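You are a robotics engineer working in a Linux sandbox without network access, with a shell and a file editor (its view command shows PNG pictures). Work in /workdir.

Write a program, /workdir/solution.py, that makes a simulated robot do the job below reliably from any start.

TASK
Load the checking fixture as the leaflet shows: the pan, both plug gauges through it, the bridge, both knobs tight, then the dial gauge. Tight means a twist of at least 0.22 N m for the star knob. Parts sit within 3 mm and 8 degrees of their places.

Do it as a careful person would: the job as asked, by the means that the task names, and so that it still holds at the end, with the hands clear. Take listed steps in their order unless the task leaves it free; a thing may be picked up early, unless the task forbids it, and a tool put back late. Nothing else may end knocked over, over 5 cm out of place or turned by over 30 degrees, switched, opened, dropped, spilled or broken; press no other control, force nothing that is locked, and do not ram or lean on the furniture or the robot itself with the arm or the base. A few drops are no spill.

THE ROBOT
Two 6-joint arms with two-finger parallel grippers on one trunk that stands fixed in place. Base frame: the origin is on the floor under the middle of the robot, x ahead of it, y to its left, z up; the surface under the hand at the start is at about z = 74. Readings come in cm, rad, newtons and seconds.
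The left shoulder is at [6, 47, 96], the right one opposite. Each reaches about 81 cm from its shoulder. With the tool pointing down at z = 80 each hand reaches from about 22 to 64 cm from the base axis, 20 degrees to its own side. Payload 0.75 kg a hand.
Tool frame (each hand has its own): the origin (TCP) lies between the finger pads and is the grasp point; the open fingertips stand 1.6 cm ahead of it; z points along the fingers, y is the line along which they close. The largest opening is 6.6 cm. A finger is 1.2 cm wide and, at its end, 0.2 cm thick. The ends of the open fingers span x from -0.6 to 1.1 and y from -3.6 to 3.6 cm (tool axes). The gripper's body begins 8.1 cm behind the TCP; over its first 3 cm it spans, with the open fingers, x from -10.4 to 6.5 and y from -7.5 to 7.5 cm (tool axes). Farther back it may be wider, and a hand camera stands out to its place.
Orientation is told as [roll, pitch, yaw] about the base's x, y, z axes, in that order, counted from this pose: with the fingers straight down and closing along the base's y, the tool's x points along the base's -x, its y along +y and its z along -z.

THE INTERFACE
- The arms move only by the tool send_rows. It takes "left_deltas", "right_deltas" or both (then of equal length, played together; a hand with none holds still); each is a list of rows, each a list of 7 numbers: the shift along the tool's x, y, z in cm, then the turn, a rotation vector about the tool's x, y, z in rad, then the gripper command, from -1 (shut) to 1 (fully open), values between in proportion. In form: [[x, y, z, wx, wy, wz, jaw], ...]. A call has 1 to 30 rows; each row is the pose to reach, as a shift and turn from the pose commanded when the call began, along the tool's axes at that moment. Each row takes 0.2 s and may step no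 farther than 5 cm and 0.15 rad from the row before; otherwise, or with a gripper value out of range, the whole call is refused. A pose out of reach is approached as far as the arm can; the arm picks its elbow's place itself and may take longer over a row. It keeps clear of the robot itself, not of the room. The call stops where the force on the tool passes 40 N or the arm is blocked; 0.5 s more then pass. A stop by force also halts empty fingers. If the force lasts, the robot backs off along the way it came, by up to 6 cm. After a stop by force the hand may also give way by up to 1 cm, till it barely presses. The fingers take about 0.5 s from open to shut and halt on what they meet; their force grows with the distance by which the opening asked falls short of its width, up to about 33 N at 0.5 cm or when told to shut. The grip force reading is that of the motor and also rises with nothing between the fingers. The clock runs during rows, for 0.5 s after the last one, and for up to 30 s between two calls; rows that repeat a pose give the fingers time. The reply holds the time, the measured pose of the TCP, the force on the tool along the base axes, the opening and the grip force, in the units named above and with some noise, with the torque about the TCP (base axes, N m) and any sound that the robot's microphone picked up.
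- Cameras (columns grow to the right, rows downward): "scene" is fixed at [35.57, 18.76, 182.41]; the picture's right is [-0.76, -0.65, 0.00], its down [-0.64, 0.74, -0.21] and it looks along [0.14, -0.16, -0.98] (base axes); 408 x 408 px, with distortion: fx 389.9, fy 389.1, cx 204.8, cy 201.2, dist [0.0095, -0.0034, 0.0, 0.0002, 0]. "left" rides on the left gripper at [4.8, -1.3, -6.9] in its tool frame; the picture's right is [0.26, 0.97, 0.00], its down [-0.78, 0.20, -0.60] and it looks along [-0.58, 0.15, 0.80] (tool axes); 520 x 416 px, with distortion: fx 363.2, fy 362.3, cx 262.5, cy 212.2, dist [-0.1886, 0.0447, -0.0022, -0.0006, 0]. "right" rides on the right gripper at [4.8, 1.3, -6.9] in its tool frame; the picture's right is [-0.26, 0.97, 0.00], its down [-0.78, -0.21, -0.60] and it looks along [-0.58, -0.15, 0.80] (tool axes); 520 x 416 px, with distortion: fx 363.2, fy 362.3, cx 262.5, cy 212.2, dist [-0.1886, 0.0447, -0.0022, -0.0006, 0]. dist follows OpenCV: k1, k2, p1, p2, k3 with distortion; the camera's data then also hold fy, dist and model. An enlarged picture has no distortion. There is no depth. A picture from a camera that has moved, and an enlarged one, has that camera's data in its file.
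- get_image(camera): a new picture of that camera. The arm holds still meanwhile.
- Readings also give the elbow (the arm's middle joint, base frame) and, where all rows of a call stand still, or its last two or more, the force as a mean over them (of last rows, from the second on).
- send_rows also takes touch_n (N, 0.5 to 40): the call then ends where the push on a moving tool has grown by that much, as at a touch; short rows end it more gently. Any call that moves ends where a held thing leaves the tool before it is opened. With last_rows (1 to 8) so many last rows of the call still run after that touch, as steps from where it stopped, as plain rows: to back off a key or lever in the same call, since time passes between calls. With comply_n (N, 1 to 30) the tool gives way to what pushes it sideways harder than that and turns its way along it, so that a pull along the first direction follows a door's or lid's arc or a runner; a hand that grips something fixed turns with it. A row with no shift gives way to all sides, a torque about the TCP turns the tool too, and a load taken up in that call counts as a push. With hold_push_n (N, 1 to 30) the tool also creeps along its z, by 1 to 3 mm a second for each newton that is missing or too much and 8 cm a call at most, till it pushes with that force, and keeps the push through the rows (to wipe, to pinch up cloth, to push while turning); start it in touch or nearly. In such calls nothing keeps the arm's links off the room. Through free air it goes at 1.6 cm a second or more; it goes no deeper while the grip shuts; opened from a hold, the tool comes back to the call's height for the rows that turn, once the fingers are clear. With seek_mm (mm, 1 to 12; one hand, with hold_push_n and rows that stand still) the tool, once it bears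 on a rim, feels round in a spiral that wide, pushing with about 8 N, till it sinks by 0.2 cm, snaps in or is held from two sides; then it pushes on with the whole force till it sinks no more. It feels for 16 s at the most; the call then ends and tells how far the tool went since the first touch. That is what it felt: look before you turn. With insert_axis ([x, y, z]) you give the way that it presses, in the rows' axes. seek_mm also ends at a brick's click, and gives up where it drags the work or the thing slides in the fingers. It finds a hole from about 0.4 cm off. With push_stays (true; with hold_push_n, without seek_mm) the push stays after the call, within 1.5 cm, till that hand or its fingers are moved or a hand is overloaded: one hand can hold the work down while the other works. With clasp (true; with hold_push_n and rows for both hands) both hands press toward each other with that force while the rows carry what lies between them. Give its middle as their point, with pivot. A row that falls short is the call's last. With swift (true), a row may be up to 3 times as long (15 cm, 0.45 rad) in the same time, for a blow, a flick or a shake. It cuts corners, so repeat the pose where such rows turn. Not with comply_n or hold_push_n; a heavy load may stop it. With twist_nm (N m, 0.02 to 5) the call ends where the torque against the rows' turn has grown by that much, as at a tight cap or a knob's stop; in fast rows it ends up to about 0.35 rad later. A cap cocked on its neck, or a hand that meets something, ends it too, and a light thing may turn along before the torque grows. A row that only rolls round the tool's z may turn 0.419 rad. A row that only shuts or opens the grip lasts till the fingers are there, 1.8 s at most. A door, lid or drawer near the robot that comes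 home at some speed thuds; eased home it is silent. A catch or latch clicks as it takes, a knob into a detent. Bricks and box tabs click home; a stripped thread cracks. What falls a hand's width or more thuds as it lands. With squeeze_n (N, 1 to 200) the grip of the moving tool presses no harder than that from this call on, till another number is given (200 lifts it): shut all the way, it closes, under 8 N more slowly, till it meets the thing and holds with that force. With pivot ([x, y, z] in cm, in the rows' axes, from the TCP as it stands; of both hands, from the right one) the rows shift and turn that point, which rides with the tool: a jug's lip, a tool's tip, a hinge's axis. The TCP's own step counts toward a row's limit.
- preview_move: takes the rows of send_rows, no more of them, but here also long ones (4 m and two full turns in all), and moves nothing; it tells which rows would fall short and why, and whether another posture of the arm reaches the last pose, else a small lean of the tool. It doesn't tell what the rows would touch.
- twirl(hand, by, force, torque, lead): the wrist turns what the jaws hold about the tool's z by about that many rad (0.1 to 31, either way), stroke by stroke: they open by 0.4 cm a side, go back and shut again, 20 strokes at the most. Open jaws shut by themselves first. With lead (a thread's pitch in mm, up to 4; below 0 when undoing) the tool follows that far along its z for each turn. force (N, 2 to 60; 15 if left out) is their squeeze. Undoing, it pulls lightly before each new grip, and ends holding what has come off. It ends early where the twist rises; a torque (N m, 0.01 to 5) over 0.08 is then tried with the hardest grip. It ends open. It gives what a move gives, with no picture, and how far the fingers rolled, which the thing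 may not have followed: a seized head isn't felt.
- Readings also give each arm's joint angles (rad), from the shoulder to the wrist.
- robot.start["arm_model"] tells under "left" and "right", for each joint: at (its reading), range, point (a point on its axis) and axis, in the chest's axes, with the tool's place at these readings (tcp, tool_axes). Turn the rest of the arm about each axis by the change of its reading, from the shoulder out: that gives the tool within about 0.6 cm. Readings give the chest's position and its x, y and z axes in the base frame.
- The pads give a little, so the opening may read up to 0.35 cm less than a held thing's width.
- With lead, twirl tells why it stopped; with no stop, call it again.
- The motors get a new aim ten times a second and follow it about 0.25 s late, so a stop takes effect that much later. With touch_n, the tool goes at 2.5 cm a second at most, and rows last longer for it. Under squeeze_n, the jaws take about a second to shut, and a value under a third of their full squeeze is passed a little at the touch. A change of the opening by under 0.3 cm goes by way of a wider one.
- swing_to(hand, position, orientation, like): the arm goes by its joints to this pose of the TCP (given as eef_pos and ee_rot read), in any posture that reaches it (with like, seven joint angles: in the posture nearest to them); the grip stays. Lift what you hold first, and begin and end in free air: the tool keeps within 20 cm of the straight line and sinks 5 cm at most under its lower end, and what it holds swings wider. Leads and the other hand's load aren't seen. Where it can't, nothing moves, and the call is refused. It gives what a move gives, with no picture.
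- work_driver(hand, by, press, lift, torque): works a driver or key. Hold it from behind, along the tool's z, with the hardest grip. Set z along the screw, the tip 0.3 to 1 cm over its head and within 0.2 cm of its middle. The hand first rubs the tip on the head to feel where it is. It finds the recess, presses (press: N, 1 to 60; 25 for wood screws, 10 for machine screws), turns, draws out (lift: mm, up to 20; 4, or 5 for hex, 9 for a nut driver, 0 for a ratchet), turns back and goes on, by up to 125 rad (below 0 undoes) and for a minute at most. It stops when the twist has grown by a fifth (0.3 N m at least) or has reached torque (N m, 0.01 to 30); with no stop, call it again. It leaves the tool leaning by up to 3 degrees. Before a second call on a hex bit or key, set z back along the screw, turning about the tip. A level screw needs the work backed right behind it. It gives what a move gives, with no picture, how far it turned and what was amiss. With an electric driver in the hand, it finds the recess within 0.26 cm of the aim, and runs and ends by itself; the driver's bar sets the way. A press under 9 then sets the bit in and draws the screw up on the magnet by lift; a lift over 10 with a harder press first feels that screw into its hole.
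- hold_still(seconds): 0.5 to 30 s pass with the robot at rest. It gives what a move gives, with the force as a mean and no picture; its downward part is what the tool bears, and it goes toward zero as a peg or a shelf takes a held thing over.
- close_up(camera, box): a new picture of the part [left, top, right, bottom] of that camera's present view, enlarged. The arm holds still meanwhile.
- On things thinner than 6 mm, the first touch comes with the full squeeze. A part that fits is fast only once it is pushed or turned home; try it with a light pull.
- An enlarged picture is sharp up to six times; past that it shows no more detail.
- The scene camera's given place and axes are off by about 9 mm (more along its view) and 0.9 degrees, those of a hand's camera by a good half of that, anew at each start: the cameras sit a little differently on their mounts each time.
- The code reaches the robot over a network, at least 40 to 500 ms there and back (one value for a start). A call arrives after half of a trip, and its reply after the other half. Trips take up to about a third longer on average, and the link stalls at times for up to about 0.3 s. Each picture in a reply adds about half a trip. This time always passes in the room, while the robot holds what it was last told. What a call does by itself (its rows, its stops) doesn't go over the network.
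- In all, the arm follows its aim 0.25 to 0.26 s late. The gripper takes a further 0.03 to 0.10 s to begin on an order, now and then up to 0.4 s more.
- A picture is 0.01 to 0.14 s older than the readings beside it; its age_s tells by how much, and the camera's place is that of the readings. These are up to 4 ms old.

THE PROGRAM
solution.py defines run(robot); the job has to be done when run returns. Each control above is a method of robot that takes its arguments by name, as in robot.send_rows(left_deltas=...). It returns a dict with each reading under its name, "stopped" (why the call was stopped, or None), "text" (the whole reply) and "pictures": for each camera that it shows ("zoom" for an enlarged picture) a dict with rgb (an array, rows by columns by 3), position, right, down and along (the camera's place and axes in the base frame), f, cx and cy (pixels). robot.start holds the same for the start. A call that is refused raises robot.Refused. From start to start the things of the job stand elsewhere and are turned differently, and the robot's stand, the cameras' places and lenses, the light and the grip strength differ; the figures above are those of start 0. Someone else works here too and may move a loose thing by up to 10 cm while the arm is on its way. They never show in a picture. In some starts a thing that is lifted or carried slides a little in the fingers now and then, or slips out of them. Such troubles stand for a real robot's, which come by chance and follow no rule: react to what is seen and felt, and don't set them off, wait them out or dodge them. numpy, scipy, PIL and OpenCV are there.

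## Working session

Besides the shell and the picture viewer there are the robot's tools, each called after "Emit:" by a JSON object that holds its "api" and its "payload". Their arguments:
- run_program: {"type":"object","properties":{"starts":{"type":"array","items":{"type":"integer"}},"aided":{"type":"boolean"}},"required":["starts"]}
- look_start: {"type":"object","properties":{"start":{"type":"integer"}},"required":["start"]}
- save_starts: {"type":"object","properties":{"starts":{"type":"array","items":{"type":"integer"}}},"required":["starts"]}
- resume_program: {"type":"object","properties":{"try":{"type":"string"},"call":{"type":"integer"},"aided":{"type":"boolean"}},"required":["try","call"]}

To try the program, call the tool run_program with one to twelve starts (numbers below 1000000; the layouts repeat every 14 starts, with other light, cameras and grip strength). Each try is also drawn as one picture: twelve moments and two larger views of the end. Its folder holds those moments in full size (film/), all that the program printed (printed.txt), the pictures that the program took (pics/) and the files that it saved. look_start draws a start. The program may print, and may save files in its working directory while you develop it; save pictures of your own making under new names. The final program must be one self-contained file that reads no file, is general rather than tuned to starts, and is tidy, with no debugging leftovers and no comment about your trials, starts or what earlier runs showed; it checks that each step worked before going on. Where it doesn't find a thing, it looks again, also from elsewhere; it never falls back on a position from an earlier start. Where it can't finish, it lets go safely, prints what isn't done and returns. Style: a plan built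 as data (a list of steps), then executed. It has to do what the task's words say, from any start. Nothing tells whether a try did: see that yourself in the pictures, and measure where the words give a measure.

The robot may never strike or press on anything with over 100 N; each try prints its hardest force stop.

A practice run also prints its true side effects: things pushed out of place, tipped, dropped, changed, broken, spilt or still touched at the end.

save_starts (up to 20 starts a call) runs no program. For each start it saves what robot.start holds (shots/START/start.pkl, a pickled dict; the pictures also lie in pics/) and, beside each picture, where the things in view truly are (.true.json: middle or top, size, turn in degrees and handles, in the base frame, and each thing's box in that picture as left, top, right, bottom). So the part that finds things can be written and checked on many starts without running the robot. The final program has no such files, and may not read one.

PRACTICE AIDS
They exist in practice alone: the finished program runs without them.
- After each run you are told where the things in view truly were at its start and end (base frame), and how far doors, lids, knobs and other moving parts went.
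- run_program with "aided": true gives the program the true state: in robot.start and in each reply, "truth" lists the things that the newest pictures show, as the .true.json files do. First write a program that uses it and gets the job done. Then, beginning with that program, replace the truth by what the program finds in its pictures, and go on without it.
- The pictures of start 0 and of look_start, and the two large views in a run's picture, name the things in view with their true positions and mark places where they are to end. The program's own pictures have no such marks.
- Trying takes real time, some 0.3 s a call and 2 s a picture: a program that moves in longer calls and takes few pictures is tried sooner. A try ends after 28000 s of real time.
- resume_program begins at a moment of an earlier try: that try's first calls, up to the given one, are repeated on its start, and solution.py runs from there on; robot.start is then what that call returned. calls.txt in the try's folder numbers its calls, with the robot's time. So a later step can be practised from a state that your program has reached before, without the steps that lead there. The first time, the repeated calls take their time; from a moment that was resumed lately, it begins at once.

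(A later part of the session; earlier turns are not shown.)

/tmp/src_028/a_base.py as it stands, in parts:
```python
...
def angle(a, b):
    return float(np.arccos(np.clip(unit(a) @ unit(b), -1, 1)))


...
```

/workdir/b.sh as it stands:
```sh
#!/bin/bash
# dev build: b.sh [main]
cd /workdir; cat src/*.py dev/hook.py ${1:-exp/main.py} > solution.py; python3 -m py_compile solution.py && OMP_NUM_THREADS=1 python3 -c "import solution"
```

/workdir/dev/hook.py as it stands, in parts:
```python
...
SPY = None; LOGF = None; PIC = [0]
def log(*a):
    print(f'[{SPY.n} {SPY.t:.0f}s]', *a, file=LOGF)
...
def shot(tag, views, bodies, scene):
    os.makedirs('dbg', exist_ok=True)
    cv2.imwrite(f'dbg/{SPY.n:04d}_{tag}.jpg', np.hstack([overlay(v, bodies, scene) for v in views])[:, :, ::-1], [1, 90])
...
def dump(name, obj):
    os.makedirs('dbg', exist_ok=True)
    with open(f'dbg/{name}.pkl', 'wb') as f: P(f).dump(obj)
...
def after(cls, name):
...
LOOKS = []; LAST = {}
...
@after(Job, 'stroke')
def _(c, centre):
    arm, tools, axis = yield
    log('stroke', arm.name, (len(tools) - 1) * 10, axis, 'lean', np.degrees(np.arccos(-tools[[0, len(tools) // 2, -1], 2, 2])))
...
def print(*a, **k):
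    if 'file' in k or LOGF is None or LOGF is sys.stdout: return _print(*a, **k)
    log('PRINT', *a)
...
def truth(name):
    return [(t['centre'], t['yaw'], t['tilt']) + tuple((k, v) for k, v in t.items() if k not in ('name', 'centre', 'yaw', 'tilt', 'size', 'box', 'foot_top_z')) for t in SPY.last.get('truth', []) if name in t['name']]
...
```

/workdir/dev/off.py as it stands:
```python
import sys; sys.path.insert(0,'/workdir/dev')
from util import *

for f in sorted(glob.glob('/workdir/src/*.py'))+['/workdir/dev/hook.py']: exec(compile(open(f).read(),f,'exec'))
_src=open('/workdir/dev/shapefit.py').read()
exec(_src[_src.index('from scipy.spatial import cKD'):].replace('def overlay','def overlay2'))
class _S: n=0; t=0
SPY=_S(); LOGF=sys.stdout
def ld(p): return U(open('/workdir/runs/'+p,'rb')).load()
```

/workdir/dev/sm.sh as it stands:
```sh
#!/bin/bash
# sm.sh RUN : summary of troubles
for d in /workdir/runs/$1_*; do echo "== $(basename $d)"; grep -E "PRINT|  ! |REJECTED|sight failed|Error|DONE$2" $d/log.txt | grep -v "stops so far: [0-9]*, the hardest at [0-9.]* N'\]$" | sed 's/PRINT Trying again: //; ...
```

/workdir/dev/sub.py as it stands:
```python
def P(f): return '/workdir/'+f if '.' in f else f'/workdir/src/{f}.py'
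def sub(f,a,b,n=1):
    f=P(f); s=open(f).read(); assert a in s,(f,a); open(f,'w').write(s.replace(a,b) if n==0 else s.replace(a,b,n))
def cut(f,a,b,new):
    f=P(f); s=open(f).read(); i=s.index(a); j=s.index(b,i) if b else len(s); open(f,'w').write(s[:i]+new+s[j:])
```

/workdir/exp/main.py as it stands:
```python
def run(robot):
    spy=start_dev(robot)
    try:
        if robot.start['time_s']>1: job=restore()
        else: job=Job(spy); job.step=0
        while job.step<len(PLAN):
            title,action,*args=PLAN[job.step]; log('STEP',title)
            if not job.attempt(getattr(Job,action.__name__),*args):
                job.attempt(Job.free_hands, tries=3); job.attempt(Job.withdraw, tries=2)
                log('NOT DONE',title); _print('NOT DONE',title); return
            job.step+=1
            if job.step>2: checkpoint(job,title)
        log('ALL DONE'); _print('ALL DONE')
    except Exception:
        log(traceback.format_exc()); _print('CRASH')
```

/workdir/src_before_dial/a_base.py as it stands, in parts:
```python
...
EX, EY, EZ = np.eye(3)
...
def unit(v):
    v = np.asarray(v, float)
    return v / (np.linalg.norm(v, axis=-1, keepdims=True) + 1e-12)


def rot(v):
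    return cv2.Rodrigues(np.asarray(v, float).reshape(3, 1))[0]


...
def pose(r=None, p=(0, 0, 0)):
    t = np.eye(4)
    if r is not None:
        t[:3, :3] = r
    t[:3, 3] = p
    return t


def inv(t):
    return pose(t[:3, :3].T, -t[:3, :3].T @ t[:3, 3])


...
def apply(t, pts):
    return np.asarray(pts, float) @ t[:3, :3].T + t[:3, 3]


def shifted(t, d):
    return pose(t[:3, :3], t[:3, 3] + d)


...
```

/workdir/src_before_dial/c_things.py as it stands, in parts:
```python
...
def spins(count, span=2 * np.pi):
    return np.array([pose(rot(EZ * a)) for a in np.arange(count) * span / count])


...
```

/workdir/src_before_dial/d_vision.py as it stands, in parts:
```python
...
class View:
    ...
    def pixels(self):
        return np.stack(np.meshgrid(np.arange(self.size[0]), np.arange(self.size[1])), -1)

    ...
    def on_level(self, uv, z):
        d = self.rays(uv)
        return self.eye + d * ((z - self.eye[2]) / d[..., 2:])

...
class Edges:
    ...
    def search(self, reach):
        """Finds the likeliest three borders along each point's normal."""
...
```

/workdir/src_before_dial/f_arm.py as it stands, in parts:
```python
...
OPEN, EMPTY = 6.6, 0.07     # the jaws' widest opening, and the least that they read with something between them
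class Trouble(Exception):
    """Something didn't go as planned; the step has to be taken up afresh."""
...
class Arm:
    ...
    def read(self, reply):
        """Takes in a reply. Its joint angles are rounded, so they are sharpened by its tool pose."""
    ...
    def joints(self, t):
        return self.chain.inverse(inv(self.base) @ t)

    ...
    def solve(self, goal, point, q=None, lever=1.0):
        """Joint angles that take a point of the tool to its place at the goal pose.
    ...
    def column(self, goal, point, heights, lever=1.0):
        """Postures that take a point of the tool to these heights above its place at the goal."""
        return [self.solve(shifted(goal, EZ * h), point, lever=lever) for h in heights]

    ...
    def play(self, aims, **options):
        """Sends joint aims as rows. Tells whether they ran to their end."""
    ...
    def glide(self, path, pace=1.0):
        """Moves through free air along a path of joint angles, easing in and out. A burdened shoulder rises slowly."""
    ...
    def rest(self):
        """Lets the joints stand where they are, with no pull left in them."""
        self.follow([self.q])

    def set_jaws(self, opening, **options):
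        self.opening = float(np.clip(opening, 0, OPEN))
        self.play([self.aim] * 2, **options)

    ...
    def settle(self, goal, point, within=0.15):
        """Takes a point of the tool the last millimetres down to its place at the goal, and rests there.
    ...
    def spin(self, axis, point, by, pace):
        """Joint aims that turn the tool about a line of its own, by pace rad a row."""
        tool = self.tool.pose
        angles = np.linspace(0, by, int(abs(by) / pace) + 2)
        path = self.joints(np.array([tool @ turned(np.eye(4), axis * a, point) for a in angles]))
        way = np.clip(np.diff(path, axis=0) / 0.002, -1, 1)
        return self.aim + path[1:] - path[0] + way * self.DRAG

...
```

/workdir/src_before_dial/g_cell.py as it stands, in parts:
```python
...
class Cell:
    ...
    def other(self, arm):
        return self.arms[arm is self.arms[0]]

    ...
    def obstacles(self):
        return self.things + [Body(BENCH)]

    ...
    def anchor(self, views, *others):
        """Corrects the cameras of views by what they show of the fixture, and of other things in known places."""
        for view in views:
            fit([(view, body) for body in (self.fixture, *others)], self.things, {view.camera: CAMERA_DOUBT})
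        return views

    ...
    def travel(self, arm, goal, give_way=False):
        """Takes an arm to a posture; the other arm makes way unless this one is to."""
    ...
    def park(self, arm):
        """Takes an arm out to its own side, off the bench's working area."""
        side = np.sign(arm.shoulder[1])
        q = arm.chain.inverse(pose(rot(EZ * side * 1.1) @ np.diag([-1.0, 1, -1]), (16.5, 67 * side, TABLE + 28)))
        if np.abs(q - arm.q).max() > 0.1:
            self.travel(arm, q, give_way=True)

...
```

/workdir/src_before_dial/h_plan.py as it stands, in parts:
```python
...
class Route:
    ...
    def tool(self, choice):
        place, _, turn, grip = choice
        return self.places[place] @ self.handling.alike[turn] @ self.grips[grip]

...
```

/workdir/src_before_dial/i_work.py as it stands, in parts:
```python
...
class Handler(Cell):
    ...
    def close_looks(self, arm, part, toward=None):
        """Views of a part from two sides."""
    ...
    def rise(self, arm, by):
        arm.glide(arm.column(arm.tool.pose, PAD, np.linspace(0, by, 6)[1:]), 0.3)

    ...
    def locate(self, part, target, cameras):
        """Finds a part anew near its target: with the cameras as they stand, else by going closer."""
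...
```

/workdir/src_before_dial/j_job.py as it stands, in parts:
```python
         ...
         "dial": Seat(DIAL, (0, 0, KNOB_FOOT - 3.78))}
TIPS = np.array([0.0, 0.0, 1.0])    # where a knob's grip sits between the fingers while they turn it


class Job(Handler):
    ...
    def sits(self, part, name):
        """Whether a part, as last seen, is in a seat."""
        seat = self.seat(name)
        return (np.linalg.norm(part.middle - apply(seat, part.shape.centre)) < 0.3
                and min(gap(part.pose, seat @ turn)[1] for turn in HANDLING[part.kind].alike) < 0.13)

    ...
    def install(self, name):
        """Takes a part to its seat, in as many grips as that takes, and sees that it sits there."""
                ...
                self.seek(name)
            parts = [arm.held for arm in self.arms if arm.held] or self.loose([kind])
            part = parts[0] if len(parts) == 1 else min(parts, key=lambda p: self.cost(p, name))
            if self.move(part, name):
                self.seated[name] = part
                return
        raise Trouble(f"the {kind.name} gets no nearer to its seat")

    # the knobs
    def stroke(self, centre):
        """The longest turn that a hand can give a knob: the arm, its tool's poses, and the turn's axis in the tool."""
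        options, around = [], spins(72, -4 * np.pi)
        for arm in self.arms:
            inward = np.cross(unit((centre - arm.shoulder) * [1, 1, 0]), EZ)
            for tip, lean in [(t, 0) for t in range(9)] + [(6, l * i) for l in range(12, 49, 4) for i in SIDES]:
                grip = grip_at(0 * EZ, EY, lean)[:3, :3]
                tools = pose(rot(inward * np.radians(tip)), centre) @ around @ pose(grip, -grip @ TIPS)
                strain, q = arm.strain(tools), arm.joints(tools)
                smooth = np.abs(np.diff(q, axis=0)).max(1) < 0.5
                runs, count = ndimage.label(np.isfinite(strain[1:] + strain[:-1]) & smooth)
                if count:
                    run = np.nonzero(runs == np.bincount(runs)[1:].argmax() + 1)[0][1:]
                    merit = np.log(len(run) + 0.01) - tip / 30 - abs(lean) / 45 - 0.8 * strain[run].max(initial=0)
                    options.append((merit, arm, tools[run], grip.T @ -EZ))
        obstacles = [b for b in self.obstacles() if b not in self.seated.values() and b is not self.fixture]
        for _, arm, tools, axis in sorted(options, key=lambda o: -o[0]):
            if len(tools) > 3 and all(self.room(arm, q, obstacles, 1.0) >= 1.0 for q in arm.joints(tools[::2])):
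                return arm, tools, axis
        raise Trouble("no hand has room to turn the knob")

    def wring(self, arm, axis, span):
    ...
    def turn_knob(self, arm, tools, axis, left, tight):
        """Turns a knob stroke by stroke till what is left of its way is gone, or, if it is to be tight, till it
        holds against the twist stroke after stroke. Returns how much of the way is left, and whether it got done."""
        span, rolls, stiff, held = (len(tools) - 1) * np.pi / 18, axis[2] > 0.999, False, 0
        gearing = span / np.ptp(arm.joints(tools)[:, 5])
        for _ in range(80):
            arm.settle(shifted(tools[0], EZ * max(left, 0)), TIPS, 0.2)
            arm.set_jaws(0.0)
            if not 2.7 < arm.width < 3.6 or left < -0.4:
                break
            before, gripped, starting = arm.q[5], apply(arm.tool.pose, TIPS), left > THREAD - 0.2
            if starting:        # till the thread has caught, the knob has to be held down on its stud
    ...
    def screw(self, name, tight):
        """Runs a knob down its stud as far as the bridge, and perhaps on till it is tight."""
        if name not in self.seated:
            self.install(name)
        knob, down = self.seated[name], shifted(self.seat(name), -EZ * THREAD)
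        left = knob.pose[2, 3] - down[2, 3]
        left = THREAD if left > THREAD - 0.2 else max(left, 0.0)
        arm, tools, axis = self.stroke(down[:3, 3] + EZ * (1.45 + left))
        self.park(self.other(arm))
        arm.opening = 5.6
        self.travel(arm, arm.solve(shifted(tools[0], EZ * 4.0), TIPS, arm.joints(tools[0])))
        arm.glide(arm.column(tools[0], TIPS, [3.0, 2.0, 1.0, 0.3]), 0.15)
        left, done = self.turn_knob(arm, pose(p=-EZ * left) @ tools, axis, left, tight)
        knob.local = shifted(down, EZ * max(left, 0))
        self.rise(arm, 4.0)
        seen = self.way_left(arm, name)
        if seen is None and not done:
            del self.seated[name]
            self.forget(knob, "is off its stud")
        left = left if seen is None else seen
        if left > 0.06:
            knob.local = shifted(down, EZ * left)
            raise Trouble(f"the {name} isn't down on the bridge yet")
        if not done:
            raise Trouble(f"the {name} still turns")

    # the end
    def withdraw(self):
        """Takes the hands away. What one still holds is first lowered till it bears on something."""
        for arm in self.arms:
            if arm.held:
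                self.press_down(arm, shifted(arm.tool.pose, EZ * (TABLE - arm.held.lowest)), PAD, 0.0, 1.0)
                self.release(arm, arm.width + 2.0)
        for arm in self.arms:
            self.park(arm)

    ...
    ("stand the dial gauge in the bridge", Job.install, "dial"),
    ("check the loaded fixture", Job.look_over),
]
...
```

```bash
cd /workdir && cat > /tmp/e.py <<'EOF'
from sub import *
sub('j_job','''TIPS = np.array([0.0, 0.0, 1.0])    # where a knob's grip sits between the fingers while they turn it
''','''TIPS = np.array([0.0, 0.0, 1.0])    # where a seated part sits between the fingers while they turn it
NOTCH = np.pi / 18                  # between the poses of a turning stroke
NEEDLE = np.radians(-18.6)          # where the leaflet shows the dial's needle pointing, in the fixture's axes
''')
sub('j_job','''    # the knobs
    def stroke(self, centre):
        """The longest turn that a hand can give a knob: the arm, its tool's poses, and the turn's axis in the tool."""
        options, around = [], spins(72, -4 * np.pi)
''','''    # turning seated parts
    def stroke(self, part, centre):
        """The longest clockwise turn that a hand can give a part: the arm, its tool's poses, the axis in the tool."""
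        options, around = [], spins(72, -72 * NOTCH)
''')
sub('j_job','''        obstacles = [b for b in self.obstacles() if b not in self.seated.values() and b is not self.fixture]
''','''        obstacles = [b for b in self.obstacles() if b not in (part, self.seated["bridge"], self.fixture)]
''')
sub('j_job','''        raise Trouble("no hand has room to turn the knob")
''','''        raise Trouble(f"no hand has room to turn the {part.kind.name}")

    def come_over(self, arm, tool, opening):
        """Takes the open fingers down round a seated part."""
        self.park(self.other(arm))
        arm.opening = opening
        self.travel(arm, arm.solve(shifted(tool, EZ * 4.0), TIPS, arm.joints(tool)))
        arm.glide(arm.column(tool, TIPS, [3.0, 2.0, 1.0, 0.3]), 0.15)
''')
sub('j_job','(len(tools) - 1) * np.pi / 18,','(len(tools) - 1) * NOTCH,')
sub('j_job','''        arm, tools, axis = self.stroke(down[:3, 3] + EZ * (1.45 + left))
        self.park(self.other(arm))
        arm.opening = 5.6
        self.travel(arm, arm.solve(shifted(tools[0], EZ * 4.0), TIPS, arm.joints(tools[0])))
        arm.glide(arm.column(tools[0], TIPS, [3.0, 2.0, 1.0, 0.3]), 0.15)
''','''        arm, tools, axis = self.stroke(knob, down[:3, 3] + EZ * (1.45 + left))
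        self.come_over(arm, tools[0], 5.6)
''')
sub('j_job','''    # the end
''','''    def needle_off(self, arm):
        """How far the dial has to be turned clockwise for its red needle to point as in the leaflet."""
        face, bridge = self.seat("dial") @ pose(rot(EZ * NEEDLE), 6.0 * EZ), self.seated["bridge"]
        for view in self.anchor(self.close_looks(arm, self.seated["dial"]), bridge):
            spots = apply(inv(face), view.on_level(view.pixels(), face[2, 3])) @ [1, 1j, 0]
            inside = np.abs(spots) < 1.6
            needle = spots[inside][np.argsort(-view.chroma[inside].sum(1))[:inside.sum() // 50]]
            if len(needle) > 20:
                line = np.sqrt(np.mean((needle - needle.mean()) ** 2))
                middle = needle.mean() * abs(line) / line
                if abs(line) > 0.97 * needle.std() and abs(middle.real) > 0.2 and abs(middle.imag) < 0.3:
                    return np.angle(line * middle.real)
        raise Trouble("the dial's needle doesn't show")

    def turn_dial(self):
        """Turns the dial gauge in its hole till it stands as in the leaflet."""
        if "dial" not in self.seated:
            self.install("dial")
        dial, seat = self.seated["dial"], self.seat("dial")
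        arm, tools, axis = self.stroke(dial, apply(seat, 5.2 * EZ))
        span = (len(tools) - 1) * NOTCH
        for _ in range(8):
            turn = np.clip(self.needle_off(arm), -span, span)
            if abs(turn) < 0.05:
                return
            start = tools[round((span - turn) / 2 / NOTCH)]
            self.come_over(arm, start, OPEN)
            arm.settle(start, TIPS, 0.2)
            arm.set_jaws(0.0)
            if abs(arm.width - 4.1) < 0.4:
                arm.play(arm.spin(axis, TIPS, turn, 0.08))
            arm.rest()
            arm.set_jaws(OPEN)
            self.rise(arm, 4.0)
            self.locate(dial, seat, [arm, None])
            if not self.sits(dial, "dial"):
                del self.seated["dial"]
                raise Trouble("the dial gauge has left its seat")
        raise Trouble("the dial gauge doesn't turn to its place")

    # the end
''')
sub('j_job','''    ("check the loaded''','''    ("turn the dial as the leaflet shows it", Job.turn_dial),
    ("check the loaded''')
sub('dev/hook.py','''def _(c, centre):
    arm, tools''','''def _(c, part, centre):
    arm, tools''')
open('/workdir/dev/hook.py','a').write('''
@after(Job, 'needle_off')
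def _(c, arm):
    r = yield
    log('needle', np.degrees(r), truth('dial')); shot('needle', LOOKS[-2:], [c.seated['dial']], c.things); dump(f'{SPY.n:04d}_needle', (c, LOOKS))
''')
EOF
PYTHONPATH=dev python3 /tmp/e.py && ./b.sh && grep -h "CHECKPOINT stand" runs/037_*/log.txt | head -3; ls runs/037_start259/dbg/ck*
```

```text
[883 1610s] CHECKPOINT stand the dial gauge in the bridge
[749 1190s] CHECKPOINT stand the dial gauge in the bridge
[765 1244s] CHECKPOINT stand the dial gauge in the bridge
runs/037_start259/dbg/ck_0082.pkl
runs/037_start259/dbg/ck_0147.pkl
runs/037_start259/dbg/ck_0202.pkl
runs/037_start259/dbg/ck_0261.pkl
runs/037_start259/dbg/ck_0314.pkl
runs/037_start259/dbg/ck_0401.pkl
runs/037_start259/dbg/ck_0486.pkl
runs/037_start259/dbg/ck_0556.pkl
runs/037_start259/dbg/ck_0645.pkl
runs/037_start259/dbg/ck_0753.pkl
runs/037_start259/dbg/ck_0806.pkl
runs/037_start259/dbg/ck_0883.pkl
runs/037_start259/dbg/ck_0887.pkl
```

```bash
cd /workdir && export OMP_NUM_THREADS=1 && cat > /tmp/t.py <<'EOF'
exec(open('/workdir/dev/off.py').read())
import re
_log=log
def log(*a): pass
for d in sorted(glob.glob('/workdir/runs/03[67]_*'))[:16]:
    txt=open(d+'/log.txt').read()
    m=re.search(r'\[(\d+) \d+s\] CHECKPOINT stand',txt)
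    c=ld(os.path.basename(d)+f'/dbg/ck_{int(m.group(1)):04d}.pkl')[0]
    old=re.findall(r'stroke (\w+ \d+)',txt)
    out=[]
    dial=c.seated['dial']
    a,t,ax=c.stroke(dial,apply(c.seat('dial'),5.2*EZ)); out.append(f'dial {a.name} {(len(t)-1)*10} {ax}')
    c.things.remove(dial)
    for n in ('left knob','right knob'):
        a,t,ax=c.stroke(c.seated[n],c.seat(n)[:3,3]+1.45*EZ); out.append(f'{a.name} {(len(t)-1)*10}')
    print(os.path.basename(d),old,out,flush=True)
EOF
time python3 /tmp/t.py
```

```text
036_start247 ['left 300', 'right 300', 'left 300'] ['dial right 110 [0.47 0.   0.88]', 'left 300', 'right 300']
036_start248 ['left 300', 'right 300', 'left 300'] ['dial right 90 [0.41 0.   0.91]', 'left 300', 'right 300']
036_start249 ['right 300', 'right 300', 'right 300'] ['dial right 300 [0. 0. 1.]', 'right 300', 'right 300']
036_start250 ['left 300', 'right 300', 'left 300'] ['dial right 110 [0.47 0.   0.88]', 'left 300', 'right 300']
036_start251 ['left 300', 'right 90', 'left 300'] ['dial left 80 [0.41 0.   0.91]', 'left 300', 'right 90']
036_start252 ['left 300', 'right 100', 'left 300'] ['dial left 80 [0.41 0.   0.91]', 'left 300', 'right 100']
036_start253 ['left 300', 'right 300', 'left 300'] ['dial right 110 [0.41 0.   0.91]', 'left 300', 'right 300']
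036_start254 ['left 110', 'right 290', 'left 120'] ['dial right 300 [0. 0. 1.]', 'left 110', 'right 290']
036_start255 ['left 120', 'right 290', 'left 120'] ['dial right 300 [0. 0. 1.]', 'left 120', 'right 290']
036_start256 ['left 300', 'right 300', 'left 300'] ['dial right 110 [0.41 0.   0.91]', 'left 300', 'right 300']
036_start257 ['left 110', 'right 300', 'left 110'] ['dial right 300 [0. 0. 1.]', 'left 110', 'right 300']
036_start258 ['left 300', 'right 300', 'left 300'] ['dial right 90 [0.34 0.   0.94]', 'left 300', 'right 300']
037_start259 ['left 300', 'right 300', 'left 300'] ['dial right 90 [0.41 0.   0.91]', 'left 300', 'right 300']
037_start260 ['left 300', 'right 300', 'left 300'] ['dial right 90 [0.34 0.   0.94]', 'left 300', 'right 300']
037_start261 ['left 300', 'right 300', 'left 300'] ['dial right 110 [0.47 0.   0.88]', 'left 300', 'right 300']
037_start262 ['left 300', 'right 300', 'left 300'] ['dial right 90 [0.41 0.   0.91]', 'left 300', 'right 300']
real	0m2.866s
user	0m2.744s
sys	0m0.076s
```

Emit:
{"api": "run_program", "payload": {"starts": [300,301,303,305,307,308,310,313], "aided": true}}

```text
start 300: the program ran to its end; ended at 1449 s after 810 calls; force stops 0; side effects: none; picture: runs/039_start300/film.png
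truly, at the start (base frame, cm): cover pan middle [44.1, 24.8, 75.4], turned 85.0 degrees; round plug gauge middle [34.1, -26.4, 76.2], turned -8.0 degrees; square plug gauge middle [38.0, -13.9, 76.2], turned -46.0 degrees; clamp bridge middle [59.3, 33.7, 74.6], turned -105.0 degrees; dial gauge middle [59.4, -27.3, 76.1], turned 75.0 degrees; star knob middle [66.4, -32.3, 75.0], turned -87.0 degrees; star knob middle [68.2, -20.0, 75.0], turned -88.0 degrees
truly, at the end (base frame, cm): cover pan middle [52.0, -1.0, 78.6], turned -90.0 degrees; round plug gauge middle [49.2, 3.5, 78.4], turned -132.0 degrees; square plug gauge middle [54.8, -5.5, 78.4], turned 90.0 degrees; clamp bridge middle [52.0, -1.1, 80.6], turned 90.0 degrees; dial gauge middle [52.0, -1.0, 80.4], turned -90.0 degrees; star knob middle [52.0, 9.6, 82.2], turned 112.0 degrees; star knob middle [52.0, -11.6, 82.2], turned -106.0 degrees
ALL DONE

start 301: the program ran to its end; ended at 1835 s after 974 calls; force stops 0; side effects: none; picture: runs/039_start301/film.png
truly, at the start (base frame, cm): 
truly, at the end (base frame, cm): cover pan middle [52.0, -0.9, 78.6], turned -90.0 degrees; round plug gauge middle [49.2, 3.5, 78.4], turned -75.0 degrees; square plug gauge middle [54.8, -5.4, 78.4], turned 90.0 degrees; clamp bridge middle [52.0, -1.0, 80.6], turned -90.0 degrees; dial gauge middle [52.0, -1.0, 80.4], turned -91.0 degrees; star knob middle [52.0, 9.6, 82.2], turned 155.0 degrees; star knob middle [52.0, -11.6, 82.2], turned 116.0 degrees
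ALL DONE

start 303: the program ran to its end; ended at 1361 s after 825 calls; force stops 0; side effects: none; picture: runs/039_start303/film.png
truly, at the start (base frame, cm): cover pan middle [42.8, 24.4, 75.4], turned 73.0 degrees; round plug gauge middle [35.7, 2.1, 76.2], turned -125.0 degrees; square plug gauge middle [65.8, -29.8, 76.2], turned 75.0 degrees; clamp bridge middle [61.9, 36.3, 74.6], turned -86.0 degrees; dial gauge middle [38.2, -6.9, 77.0], turned -109.0 degrees; star knob middle [64.5, 9.9, 75.0], turned -102.0 degrees; star knob middle [46.9, -40.4, 75.2], turned -73.0 degrees
truly, at the end (base frame, cm): cover pan middle [52.0, -1.0, 78.6], turned -90.0 degrees; round plug gauge middle [49.2, 3.5, 78.4], turned -86.0 degrees; square plug gauge middle [54.8, -5.5, 78.4], turned 90.0 degrees; clamp bridge middle [52.1, -1.1, 80.6], turned -90.0 degrees; dial gauge middle [52.1, -1.1, 80.4], turned -88.0 degrees; star knob middle [52.0, 9.6, 82.2], turned -54.0 degrees; star knob middle [52.0, -11.6, 82.2], turned -28.0 degrees
ALL DONE

start 305: the program ran to its end; ended at 1146 s after 733 calls; force stops 0; side effects: none; picture: runs/039_start305/film.png
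truly, at the start (base frame, cm): cover pan middle [37.3, 15.4, 75.4], turned -4.0 degrees; round plug gauge middle [38.9, -21.0, 76.2], turned 65.0 degrees; square plug gauge middle [64.2, -23.7, 76.2], turned 2.0 degrees; clamp bridge middle [42.7, -3.5, 74.6], turned 9.0 degrees; dial gauge middle [45.7, -43.7, 76.1], turned -91.0 degrees; star knob middle [48.2, -53.6, 76.6], turned 90.0 degrees; star knob middle [41.2, -33.4, 75.0], turned -148.0 degrees
truly, at the end (base frame, cm): cover pan middle [52.0, -21.0, 78.6], turned -90.0 degrees; round plug gauge middle [49.2, -16.5, 78.4], turned 6.0 degrees; square plug gauge middle [54.8, -25.5, 78.4], turned 0.0 degrees; clamp bridge middle [52.1, -21.0, 80.6], turned 90.0 degrees; dial gauge middle [52.1, -21.0, 80.4], turned -89.0 degrees; star knob middle [52.0, -10.4, 82.2], turned -116.0 degrees; star knob middle [52.0, -31.6, 82.2], turned 141.0 degrees
ALL DONE

start 307: the program ran to its end; ended at 1564 s after 994 calls; force stops 0; side effects: none; picture: runs/039_start307/film.png
truly, at the start (base frame, cm): cover pan middle [43.8, 27.4, 75.4], turned 112.0 degrees; round plug gauge middle [47.2, 8.8, 76.2], turned 146.0 degrees; square plug gauge middle [41.5, -5.4, 76.2], turned 8.0 degrees; clamp bridge middle [64.3, 39.9, 74.6], turned 59.0 degrees; dial gauge middle [58.4, -35.0, 76.1], turned -117.0 degrees; star knob middle [59.7, -24.0, 76.6], turned -73.0 degrees; star knob middle [68.7, -32.8, 75.0], turned -87.0 degrees
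truly, at the end (base frame, cm): cover pan middle [57.0, 4.0, 78.6], turned -90.0 degrees; round plug gauge middle [54.2, 8.5, 78.4], turned 152.0 degrees; square plug gauge middle [59.8, -0.5, 78.4], turned 0.0 degrees; clamp bridge middle [57.1, 3.9, 80.6], turned -90.0 degrees; dial gauge middle [57.0, 4.0, 80.4], turned -89.0 degrees; star knob middle [57.0, 14.6, 82.2], turned 101.0 degrees; star knob middle [57.0, -6.6, 82.2], turned 161.0 degrees
ALL DONE

start 308: the program ran to its end; ended at 1653 s after 920 calls; force stops 0; side effects: none; picture: runs/039_start308/film.png
truly, at the start (base frame, cm): cover pan middle [38.1, 19.7, 75.4], turned 51.0 degrees; round plug gauge middle [38.4, -17.1, 76.2], turned -150.0 degrees; square plug gauge middle [71.6, -21.3, 76.2], turned -119.0 degrees; clamp bridge middle [62.3, 34.4, 74.6], turned 80.0 degrees; dial gauge middle [59.0, -28.4, 77.7], turned 121.0 degrees; star knob middle [48.2, -31.8, 75.0], turned -22.0 degrees; star knob middle [48.8, -17.2, 75.0], turned -9.0 degrees
truly, at the end (base frame, cm): cover pan middle [57.0, 4.0, 78.6], turned -90.0 degrees; round plug gauge middle [54.2, 8.5, 78.4], turned -91.0 degrees; square plug gauge middle [59.8, -0.5, 78.4], turned -91.0 degrees; clamp bridge middle [57.0, 3.9, 80.6], turned 90.0 degrees; dial gauge middle [57.0, 4.0, 80.4], turned -90.0 degrees; star knob middle [57.0, 14.6, 82.2], turned 138.0 degrees; star knob middle [57.0, -6.6, 82.2], turned -68.0 degrees
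ALL DONE

start 310: the program ran to its end; ended at 1844 s after 963 calls; force stops 0; side effects: none; picture: runs/039_start310/film.png
truly, at the start (base frame, cm): cover pan middle [36.1, 15.0, 75.4], turned 77.0 degrees; round plug gauge middle [43.2, -28.3, 76.2], turned -104.0 degrees; square plug gauge middle [38.9, -34.8, 76.2], turned -29.0 degrees; clamp bridge middle [61.0, 29.8, 74.6], turned 7.0 degrees; dial gauge middle [56.0, -24.8, 76.1], turned -41.0 degrees; star knob middle [51.2, -33.7, 76.6], turned 4.0 degrees; star knob middle [61.4, -41.7, 75.6], turned 94.0 degrees
truly, at the end (base frame, cm): cover pan middle [52.0, -6.0, 78.6], turned -90.0 degrees; round plug gauge middle [49.2, -1.5, 78.4], turned 166.0 degrees; square plug gauge middle [54.8, -10.5, 78.4], turned -180.0 degrees; clamp bridge middle [52.0, -6.0, 80.6], turned -90.0 degrees; dial gauge middle [52.0, -6.0, 80.4], turned -89.0 degrees; star knob middle [52.0, 4.6, 82.2], turned 172.0 degrees; star knob middle [52.0, -16.6, 82.2], turned 126.0 degrees
ALL DONE

start 313: the program ran to its end; ended at 2012 s after 1081 calls; force stops 0; side effects: none; picture: runs/039_start313/film.png
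truly, at the start (base frame, cm): cover pan middle [47.9, 23.6, 75.4], turned 60.0 degrees; round plug gauge middle [62.6, -32.8, 74.9], turned 95.0 degrees; square plug gauge middle [67.2, -25.0, 76.2], turned -20.0 degrees; clamp bridge middle [64.6, 9.4, 74.6], turned 84.0 degrees; dial gauge middle [39.5, -23.7, 75.3], turned 134.0 degrees; star knob middle [53.1, -33.9, 76.6], turned 133.0 degrees; star knob middle [47.3, -45.4, 75.2], turned -7.0 degrees
truly, at the end (base frame, cm): cover pan middle [52.0, -6.0, 78.6], turned -90.0 degrees; round plug gauge middle [49.2, -1.5, 78.4], turned 17.0 degrees; square plug gauge middle [54.8, -10.5, 78.4], turned 2.0 degrees; clamp bridge middle [52.0, -5.9, 80.6], turned -90.0 degrees; dial gauge middle [52.0, -5.9, 80.4], turned -90.0 degrees; star knob middle [52.0, -16.6, 82.2], turned 113.0 degrees; star knob middle [52.0, 4.6, 82.2], turned 121.0 degrees
ALL DONE
```

```bash
cd /workdir && dev/sm.sh 039; for d in runs/039_*; do echo == $d; sed -n '/STEP turn the dial/,$p' $d/log.txt | grep -E "needle|sits|PRINT|stroke|settle" | cut -c1-130; done
```

```text
== 039_start300
[83 180s] the pan has moved
[810 1449s] ALL DONE
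== 039_start301
[103 218s] the pan has moved
[149 296s] the bridge was hemmed in
   x2
[235 472s]   ! send_rows stopped in row 8 (left hand): the held thing left the tool
[235 472s] the left arm was stopped on its way
[819 1555s]   ! send_rows stopped in row 9 (right hand): the held thing left the tool
[819 1555s] the right arm was stopped on its way
[974 1835s] ALL DONE
== 039_start303
[825 1361s] ALL DONE
== 039_start305
[733 1146s] ALL DONE
== 039_start307
[994 1564s] ALL DONE
== 039_start308
[920 1653s] ALL DONE
== 039_start310
[116 259s] the pan has moved
[963 1844s] ALL DONE
== 039_start313
[116 276s] the bridge was hemmed in
   x2
[1081 2012s] ALL DONE
== runs/039_start300
[782 1387s] stroke right 90 [0.34 0.   0.94] lean [24.62 25.98 24.57]
[789 1400s] needle -61.74767285259299 [([52.1, -1.0, 80.4], -152.0, 0)]
[793 1416s] settle 1 [-0.14 -1.18  2.1 ]
[800 1426s] sits dial True [ 0.17  0.05 -0.2 ]
[806 1439s] needle 0.3663311251944138 [([52.0, -1.0, 80.4], -90.0, 0)]
== runs/039_start301
[925 1727s] stroke right 90 [0.41 0.   0.91] lean [28.52 29.98 28.56]
[931 1740s] needle 171.12640242275683 [([52.0, -1.0, 80.4], 81.0, 0)]
[938 1762s] settle 3 [-0.04  1.03  1.21]
[945 1774s] sits dial True [ 0.02 -0.07 -0.08]
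[951 1786s] needle 77.79126424262424 [([52.0, -1.0, 80.4], -12.0, 0)]
[957 1802s] settle 3 [ 0.2  -0.19  0.67]
[964 1813s] sits dial True [ 0.2  -0.08 -0.08]
[970 1825s] needle -1.1278089004784666 [([52.0, -1.0, 80.4], -91.0, 0)]
== runs/039_start303
[779 1272s] stroke right 110 [0.47 0.   0.88] lean [31.78 33.98 31.81]
[785 1284s] needle -143.60677183698382 [([52.1, -1.0, 80.4], 127.0, 0)]
[792 1303s] settle 4 [-0.3  0.7 -1.1]
[799 1314s] sits dial True [ 0.43 -0.33 -0.07]
[805 1324s] needle -33.11875138183124 [([52.1, -1.1, 80.4], -123.0, 0)]
[808 1331s] settle 1 [-0.62  1.    0.6 ]
[815 1340s] sits dial True [ 0.47 -0.27 -0.04]
[821 1352s] needle 2.3616466895019395 [([52.1, -1.1, 80.4], -88.0, 0)]
== runs/039_start305
[705 1091s] stroke right 300 [0. 0. 1.] lean [0. 0. 0.]
[711 1102s] needle 47.81294052446358 [([52.1, -20.9, 80.4], -42.0, 0)]
[716 1118s] settle 2 [-0.58  0.89  1.32]
[723 1127s] sits dial True [0.44 0.06 0.09]
[729 1139s] needle 0.7023933721251222 [([52.1, -21.0, 80.4], -89.0, 0)]
== runs/039_start307
[947 1478s] stroke left 80 [0.41 0.   0.91] lean [28.87 30.   28.81]
[955 1496s] needle -103.05327910455136 [([57.1, 4.0, 80.4], 167.0, 0)]
[960 1508s] settle 3 [-0.93 -0.49  1.63]
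[967 1518s] sits dial True [ 0.37 -0.08  0.07]
[973 1527s] needle -22.27628349656191 [([57.0, 4.0, 80.4], -113.0, 0)]
[977 1538s] settle 2 [-1.34 -0.38  0.29]
[984 1546s] sits dial True [ 0.39 -0.2   0.06]
[990 1556s] needle 0.5048584647305914 [([57.0, 4.0, 80.4], -89.0, 0)]
== runs/039_start308
[887 1588s] stroke left 80 [0.41 0.   0.91] lean [28.82 30.   28.86]
[895 1607s] needle -3.367443350766671 [([57.1, 4.0, 80.4], -93.0, 0)]
[903 1625s] settle 5 [-0.48  0.12  1.09]
[910 1632s] sits dial True [ 0.16 -0.33  0.07]
[916 1644s] needle -0.011348916695829254 [([57.0, 4.0, 80.4], -90.0, 0)]
== runs/039_start310
[931 1771s] stroke right 300 [0. 0. 1.] lean [8. 8. 8.]
[937 1783s] needle -140.55786734012904 [([52.0, -6.0, 80.4], 129.0, 0)]
[944 1803s] settle 4 [-0.49  0.18 -1.55]
[952 1818s] sits dial True [ 0.03  0.24 -0.19]
[959 1834s] needle 1.7795965431203515 [([52.0, -6.0, 80.4], -89.0, 0)]
== runs/039_start313
[1049 1947s] stroke right 300 [0. 0. 1.] lean [8. 8. 8.]
[1055 1957s] needle 5.740063520630175 [([52.1, -5.9, 80.4], -84.0, 0)]
[1063 1980s] settle 5 [-0.92 -0.54  0.52]
[1070 1988s] sits dial True [0.36 0.46 0.03]
[1077 2003s] needle 0.0015210949347748842 [([52.0, -5.9, 80.4], -90.0, 0)]
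```

View /workdir/runs/039_start308/film.png

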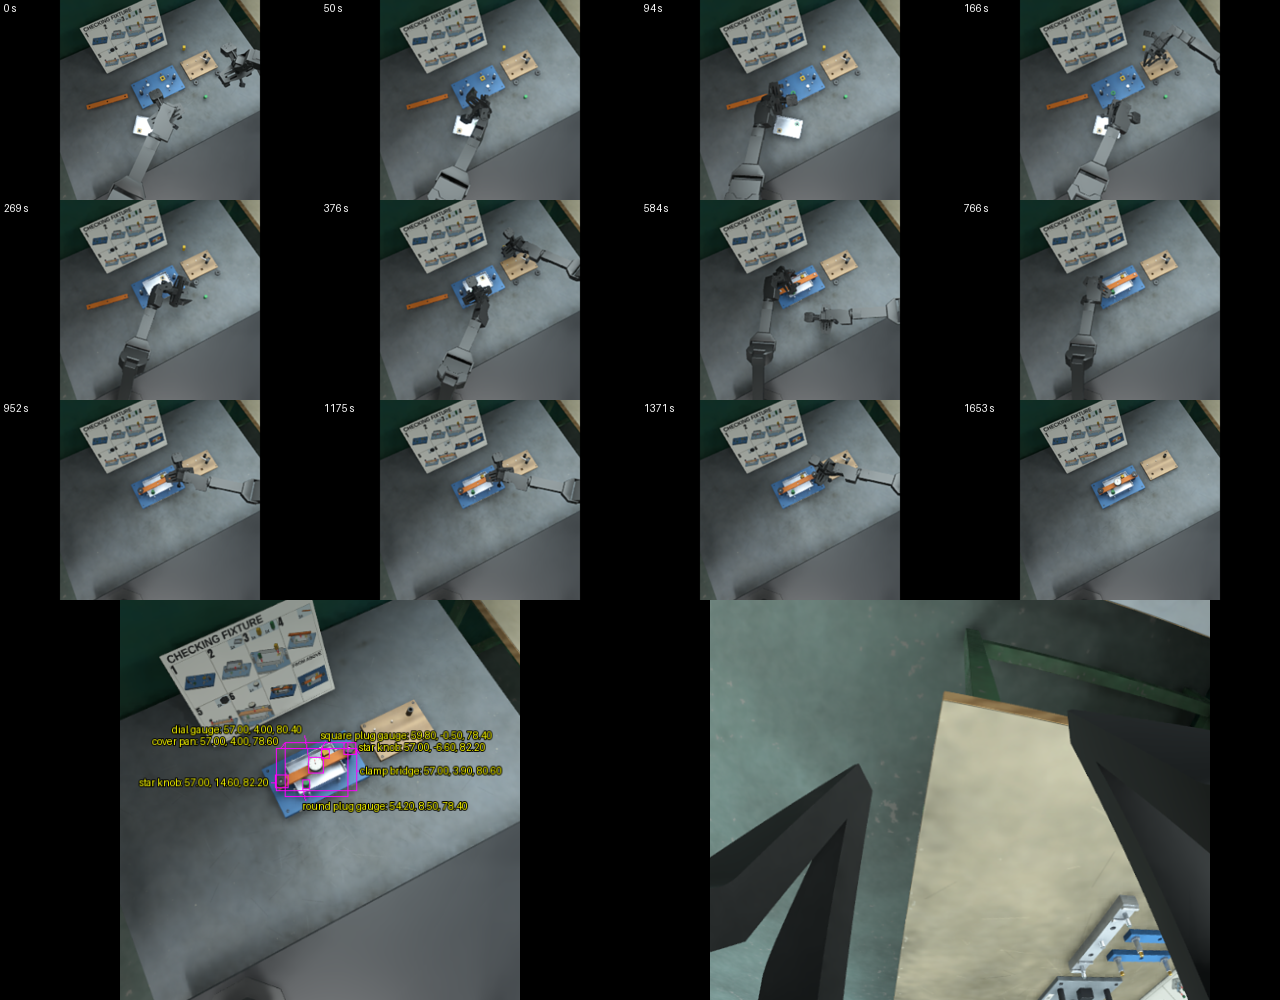

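```bash
cd /workdir && export OMP_NUM_THREADS=1 && cat > /tmp/t.py <<'EOF'
exec(open('/workdir/dev/off.py').read())
for f in sorted(glob.glob('/workdir/runs/039_*/dbg/*_needle.pkl')):
    c,L=ld(f.split('runs/')[1])
    face=c.seat("dial") @ pose(rot(EZ * NEEDLE), 6.0 * EZ)
    out=[]
    for view in L[-2:]:
        spots = apply(inv(face), view.on_level(view.pixels(), face[2, 3])) @ [1, 1j, 0]
        inside = np.abs(spots) < 1.6
        needle = spots[inside][np.argsort(-view.chroma[inside].sum(1))[:inside.sum() // 50]]
        line = np.sqrt(np.mean((needle - needle.mean()) ** 2)); middle = needle.mean() * abs(line) / line
        ok=abs(line) > 0.97 * needle.std() and abs(middle.real) > 0.2 and abs(middle.imag) < 0.3
        el=np.degrees(np.arcsin(unit(view.eye-face[:3,3])[2]))
        out.append(f'{"ok " if ok else "BAD"} n{len(needle)} el{el:.0f} e{abs(line)/needle.std():.3f} m{abs(middle.real):.2f},{middle.imag:.2f} a{np.degrees(np.angle(line*middle.real)):.1f}')
    print(f[14:26],' | '.join(out))
EOF
time python3 /tmp/t.py
```

```text
039_start300 ok  n68 el34 e0.995 m0.74,0.03 a-61.7 | ok  n75 el32 e0.996 m0.63,0.04 a-61.6
039_start300 ok  n66 el33 e0.994 m0.65,-0.08 a0.4 | ok  n77 el34 e0.995 m0.64,0.00 a0.3
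039_start301 ok  n104 el51 e0.996 m0.65,-0.00 a171.1 | ok  n80 el35 e0.995 m0.62,-0.01 a171.2
039_start301 ok  n65 el32 e0.995 m0.66,0.02 a77.3 | ok  n79 el35 e0.996 m0.61,0.03 a78.0
039_start301 ok  n65 el33 e0.996 m0.60,-0.01 a-1.0 | ok  n78 el34 e0.996 m0.65,-0.01 a-1.3
039_start303 ok  n102 el50 e0.996 m0.65,-0.05 a-143.6 | ok  n77 el34 e0.995 m0.64,0.01 a-143.6
039_start303 ok  n71 el34 e0.996 m0.72,0.00 a-33.1 | ok  n72 el34 e0.994 m0.74,-0.02 a-32.3
039_start303 ok  n71 el35 e0.994 m0.70,-0.05 a2.3 | ok  n74 el33 e0.996 m0.70,0.01 a2.2
039_start305 ok  n103 el50 e0.995 m0.68,0.03 a48.0 | ok  n79 el34 e0.991 m0.71,0.10 a47.8
039_start305 ok  n104 el52 e0.994 m0.64,0.02 a0.8 | ok  n76 el34 e0.994 m0.74,0.05 a1.0
039_start307 ok  n99 el49 e0.994 m0.72,-0.06 a-103.1 | ok  n82 el35 e0.995 m0.56,-0.11 a-102.8
039_start307 ok  n99 el49 e0.994 m0.64,-0.01 a-22.5 | ok  n82 el34 e0.994 m0.73,0.01 a-22.8
039_start307 ok  n100 el49 e0.995 m0.59,-0.01 a1.1 | ok  n81 el34 e0.990 m0.75,-0.03 a1.1
039_start308 ok  n106 el51 e0.996 m0.66,-0.01 a-3.3 | ok  n71 el33 e0.993 m0.83,-0.05 a-3.5
039_start308 ok  n66 el33 e0.995 m0.56,-0.01 a0.0 | ok  n81 el34 e0.993 m0.73,-0.04 a-0.5
039_start310 ok  n103 el51 e0.996 m0.63,0.01 a-140.7 | ok  n77 el31 e0.993 m0.70,-0.01 a-141.2
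039_start310 ok  n103 el50 e0.995 m0.67,0.02 a1.8 | ok  n76 el31 e0.997 m0.69,-0.00 a1.0
039_start313 ok  n114 el51 e0.995 m0.66,0.10 a5.8 | ok  n66 el33 e0.995 m0.74,0.13 a5.3
039_start313 ok  n100 el50 e0.995 m0.63,0.07 a-0.0 | ok  n78 el34 e0.995 m0.62,0.12 a0.1
real	0m3.370s
user	0m3.068s
sys	0m0.188s
```

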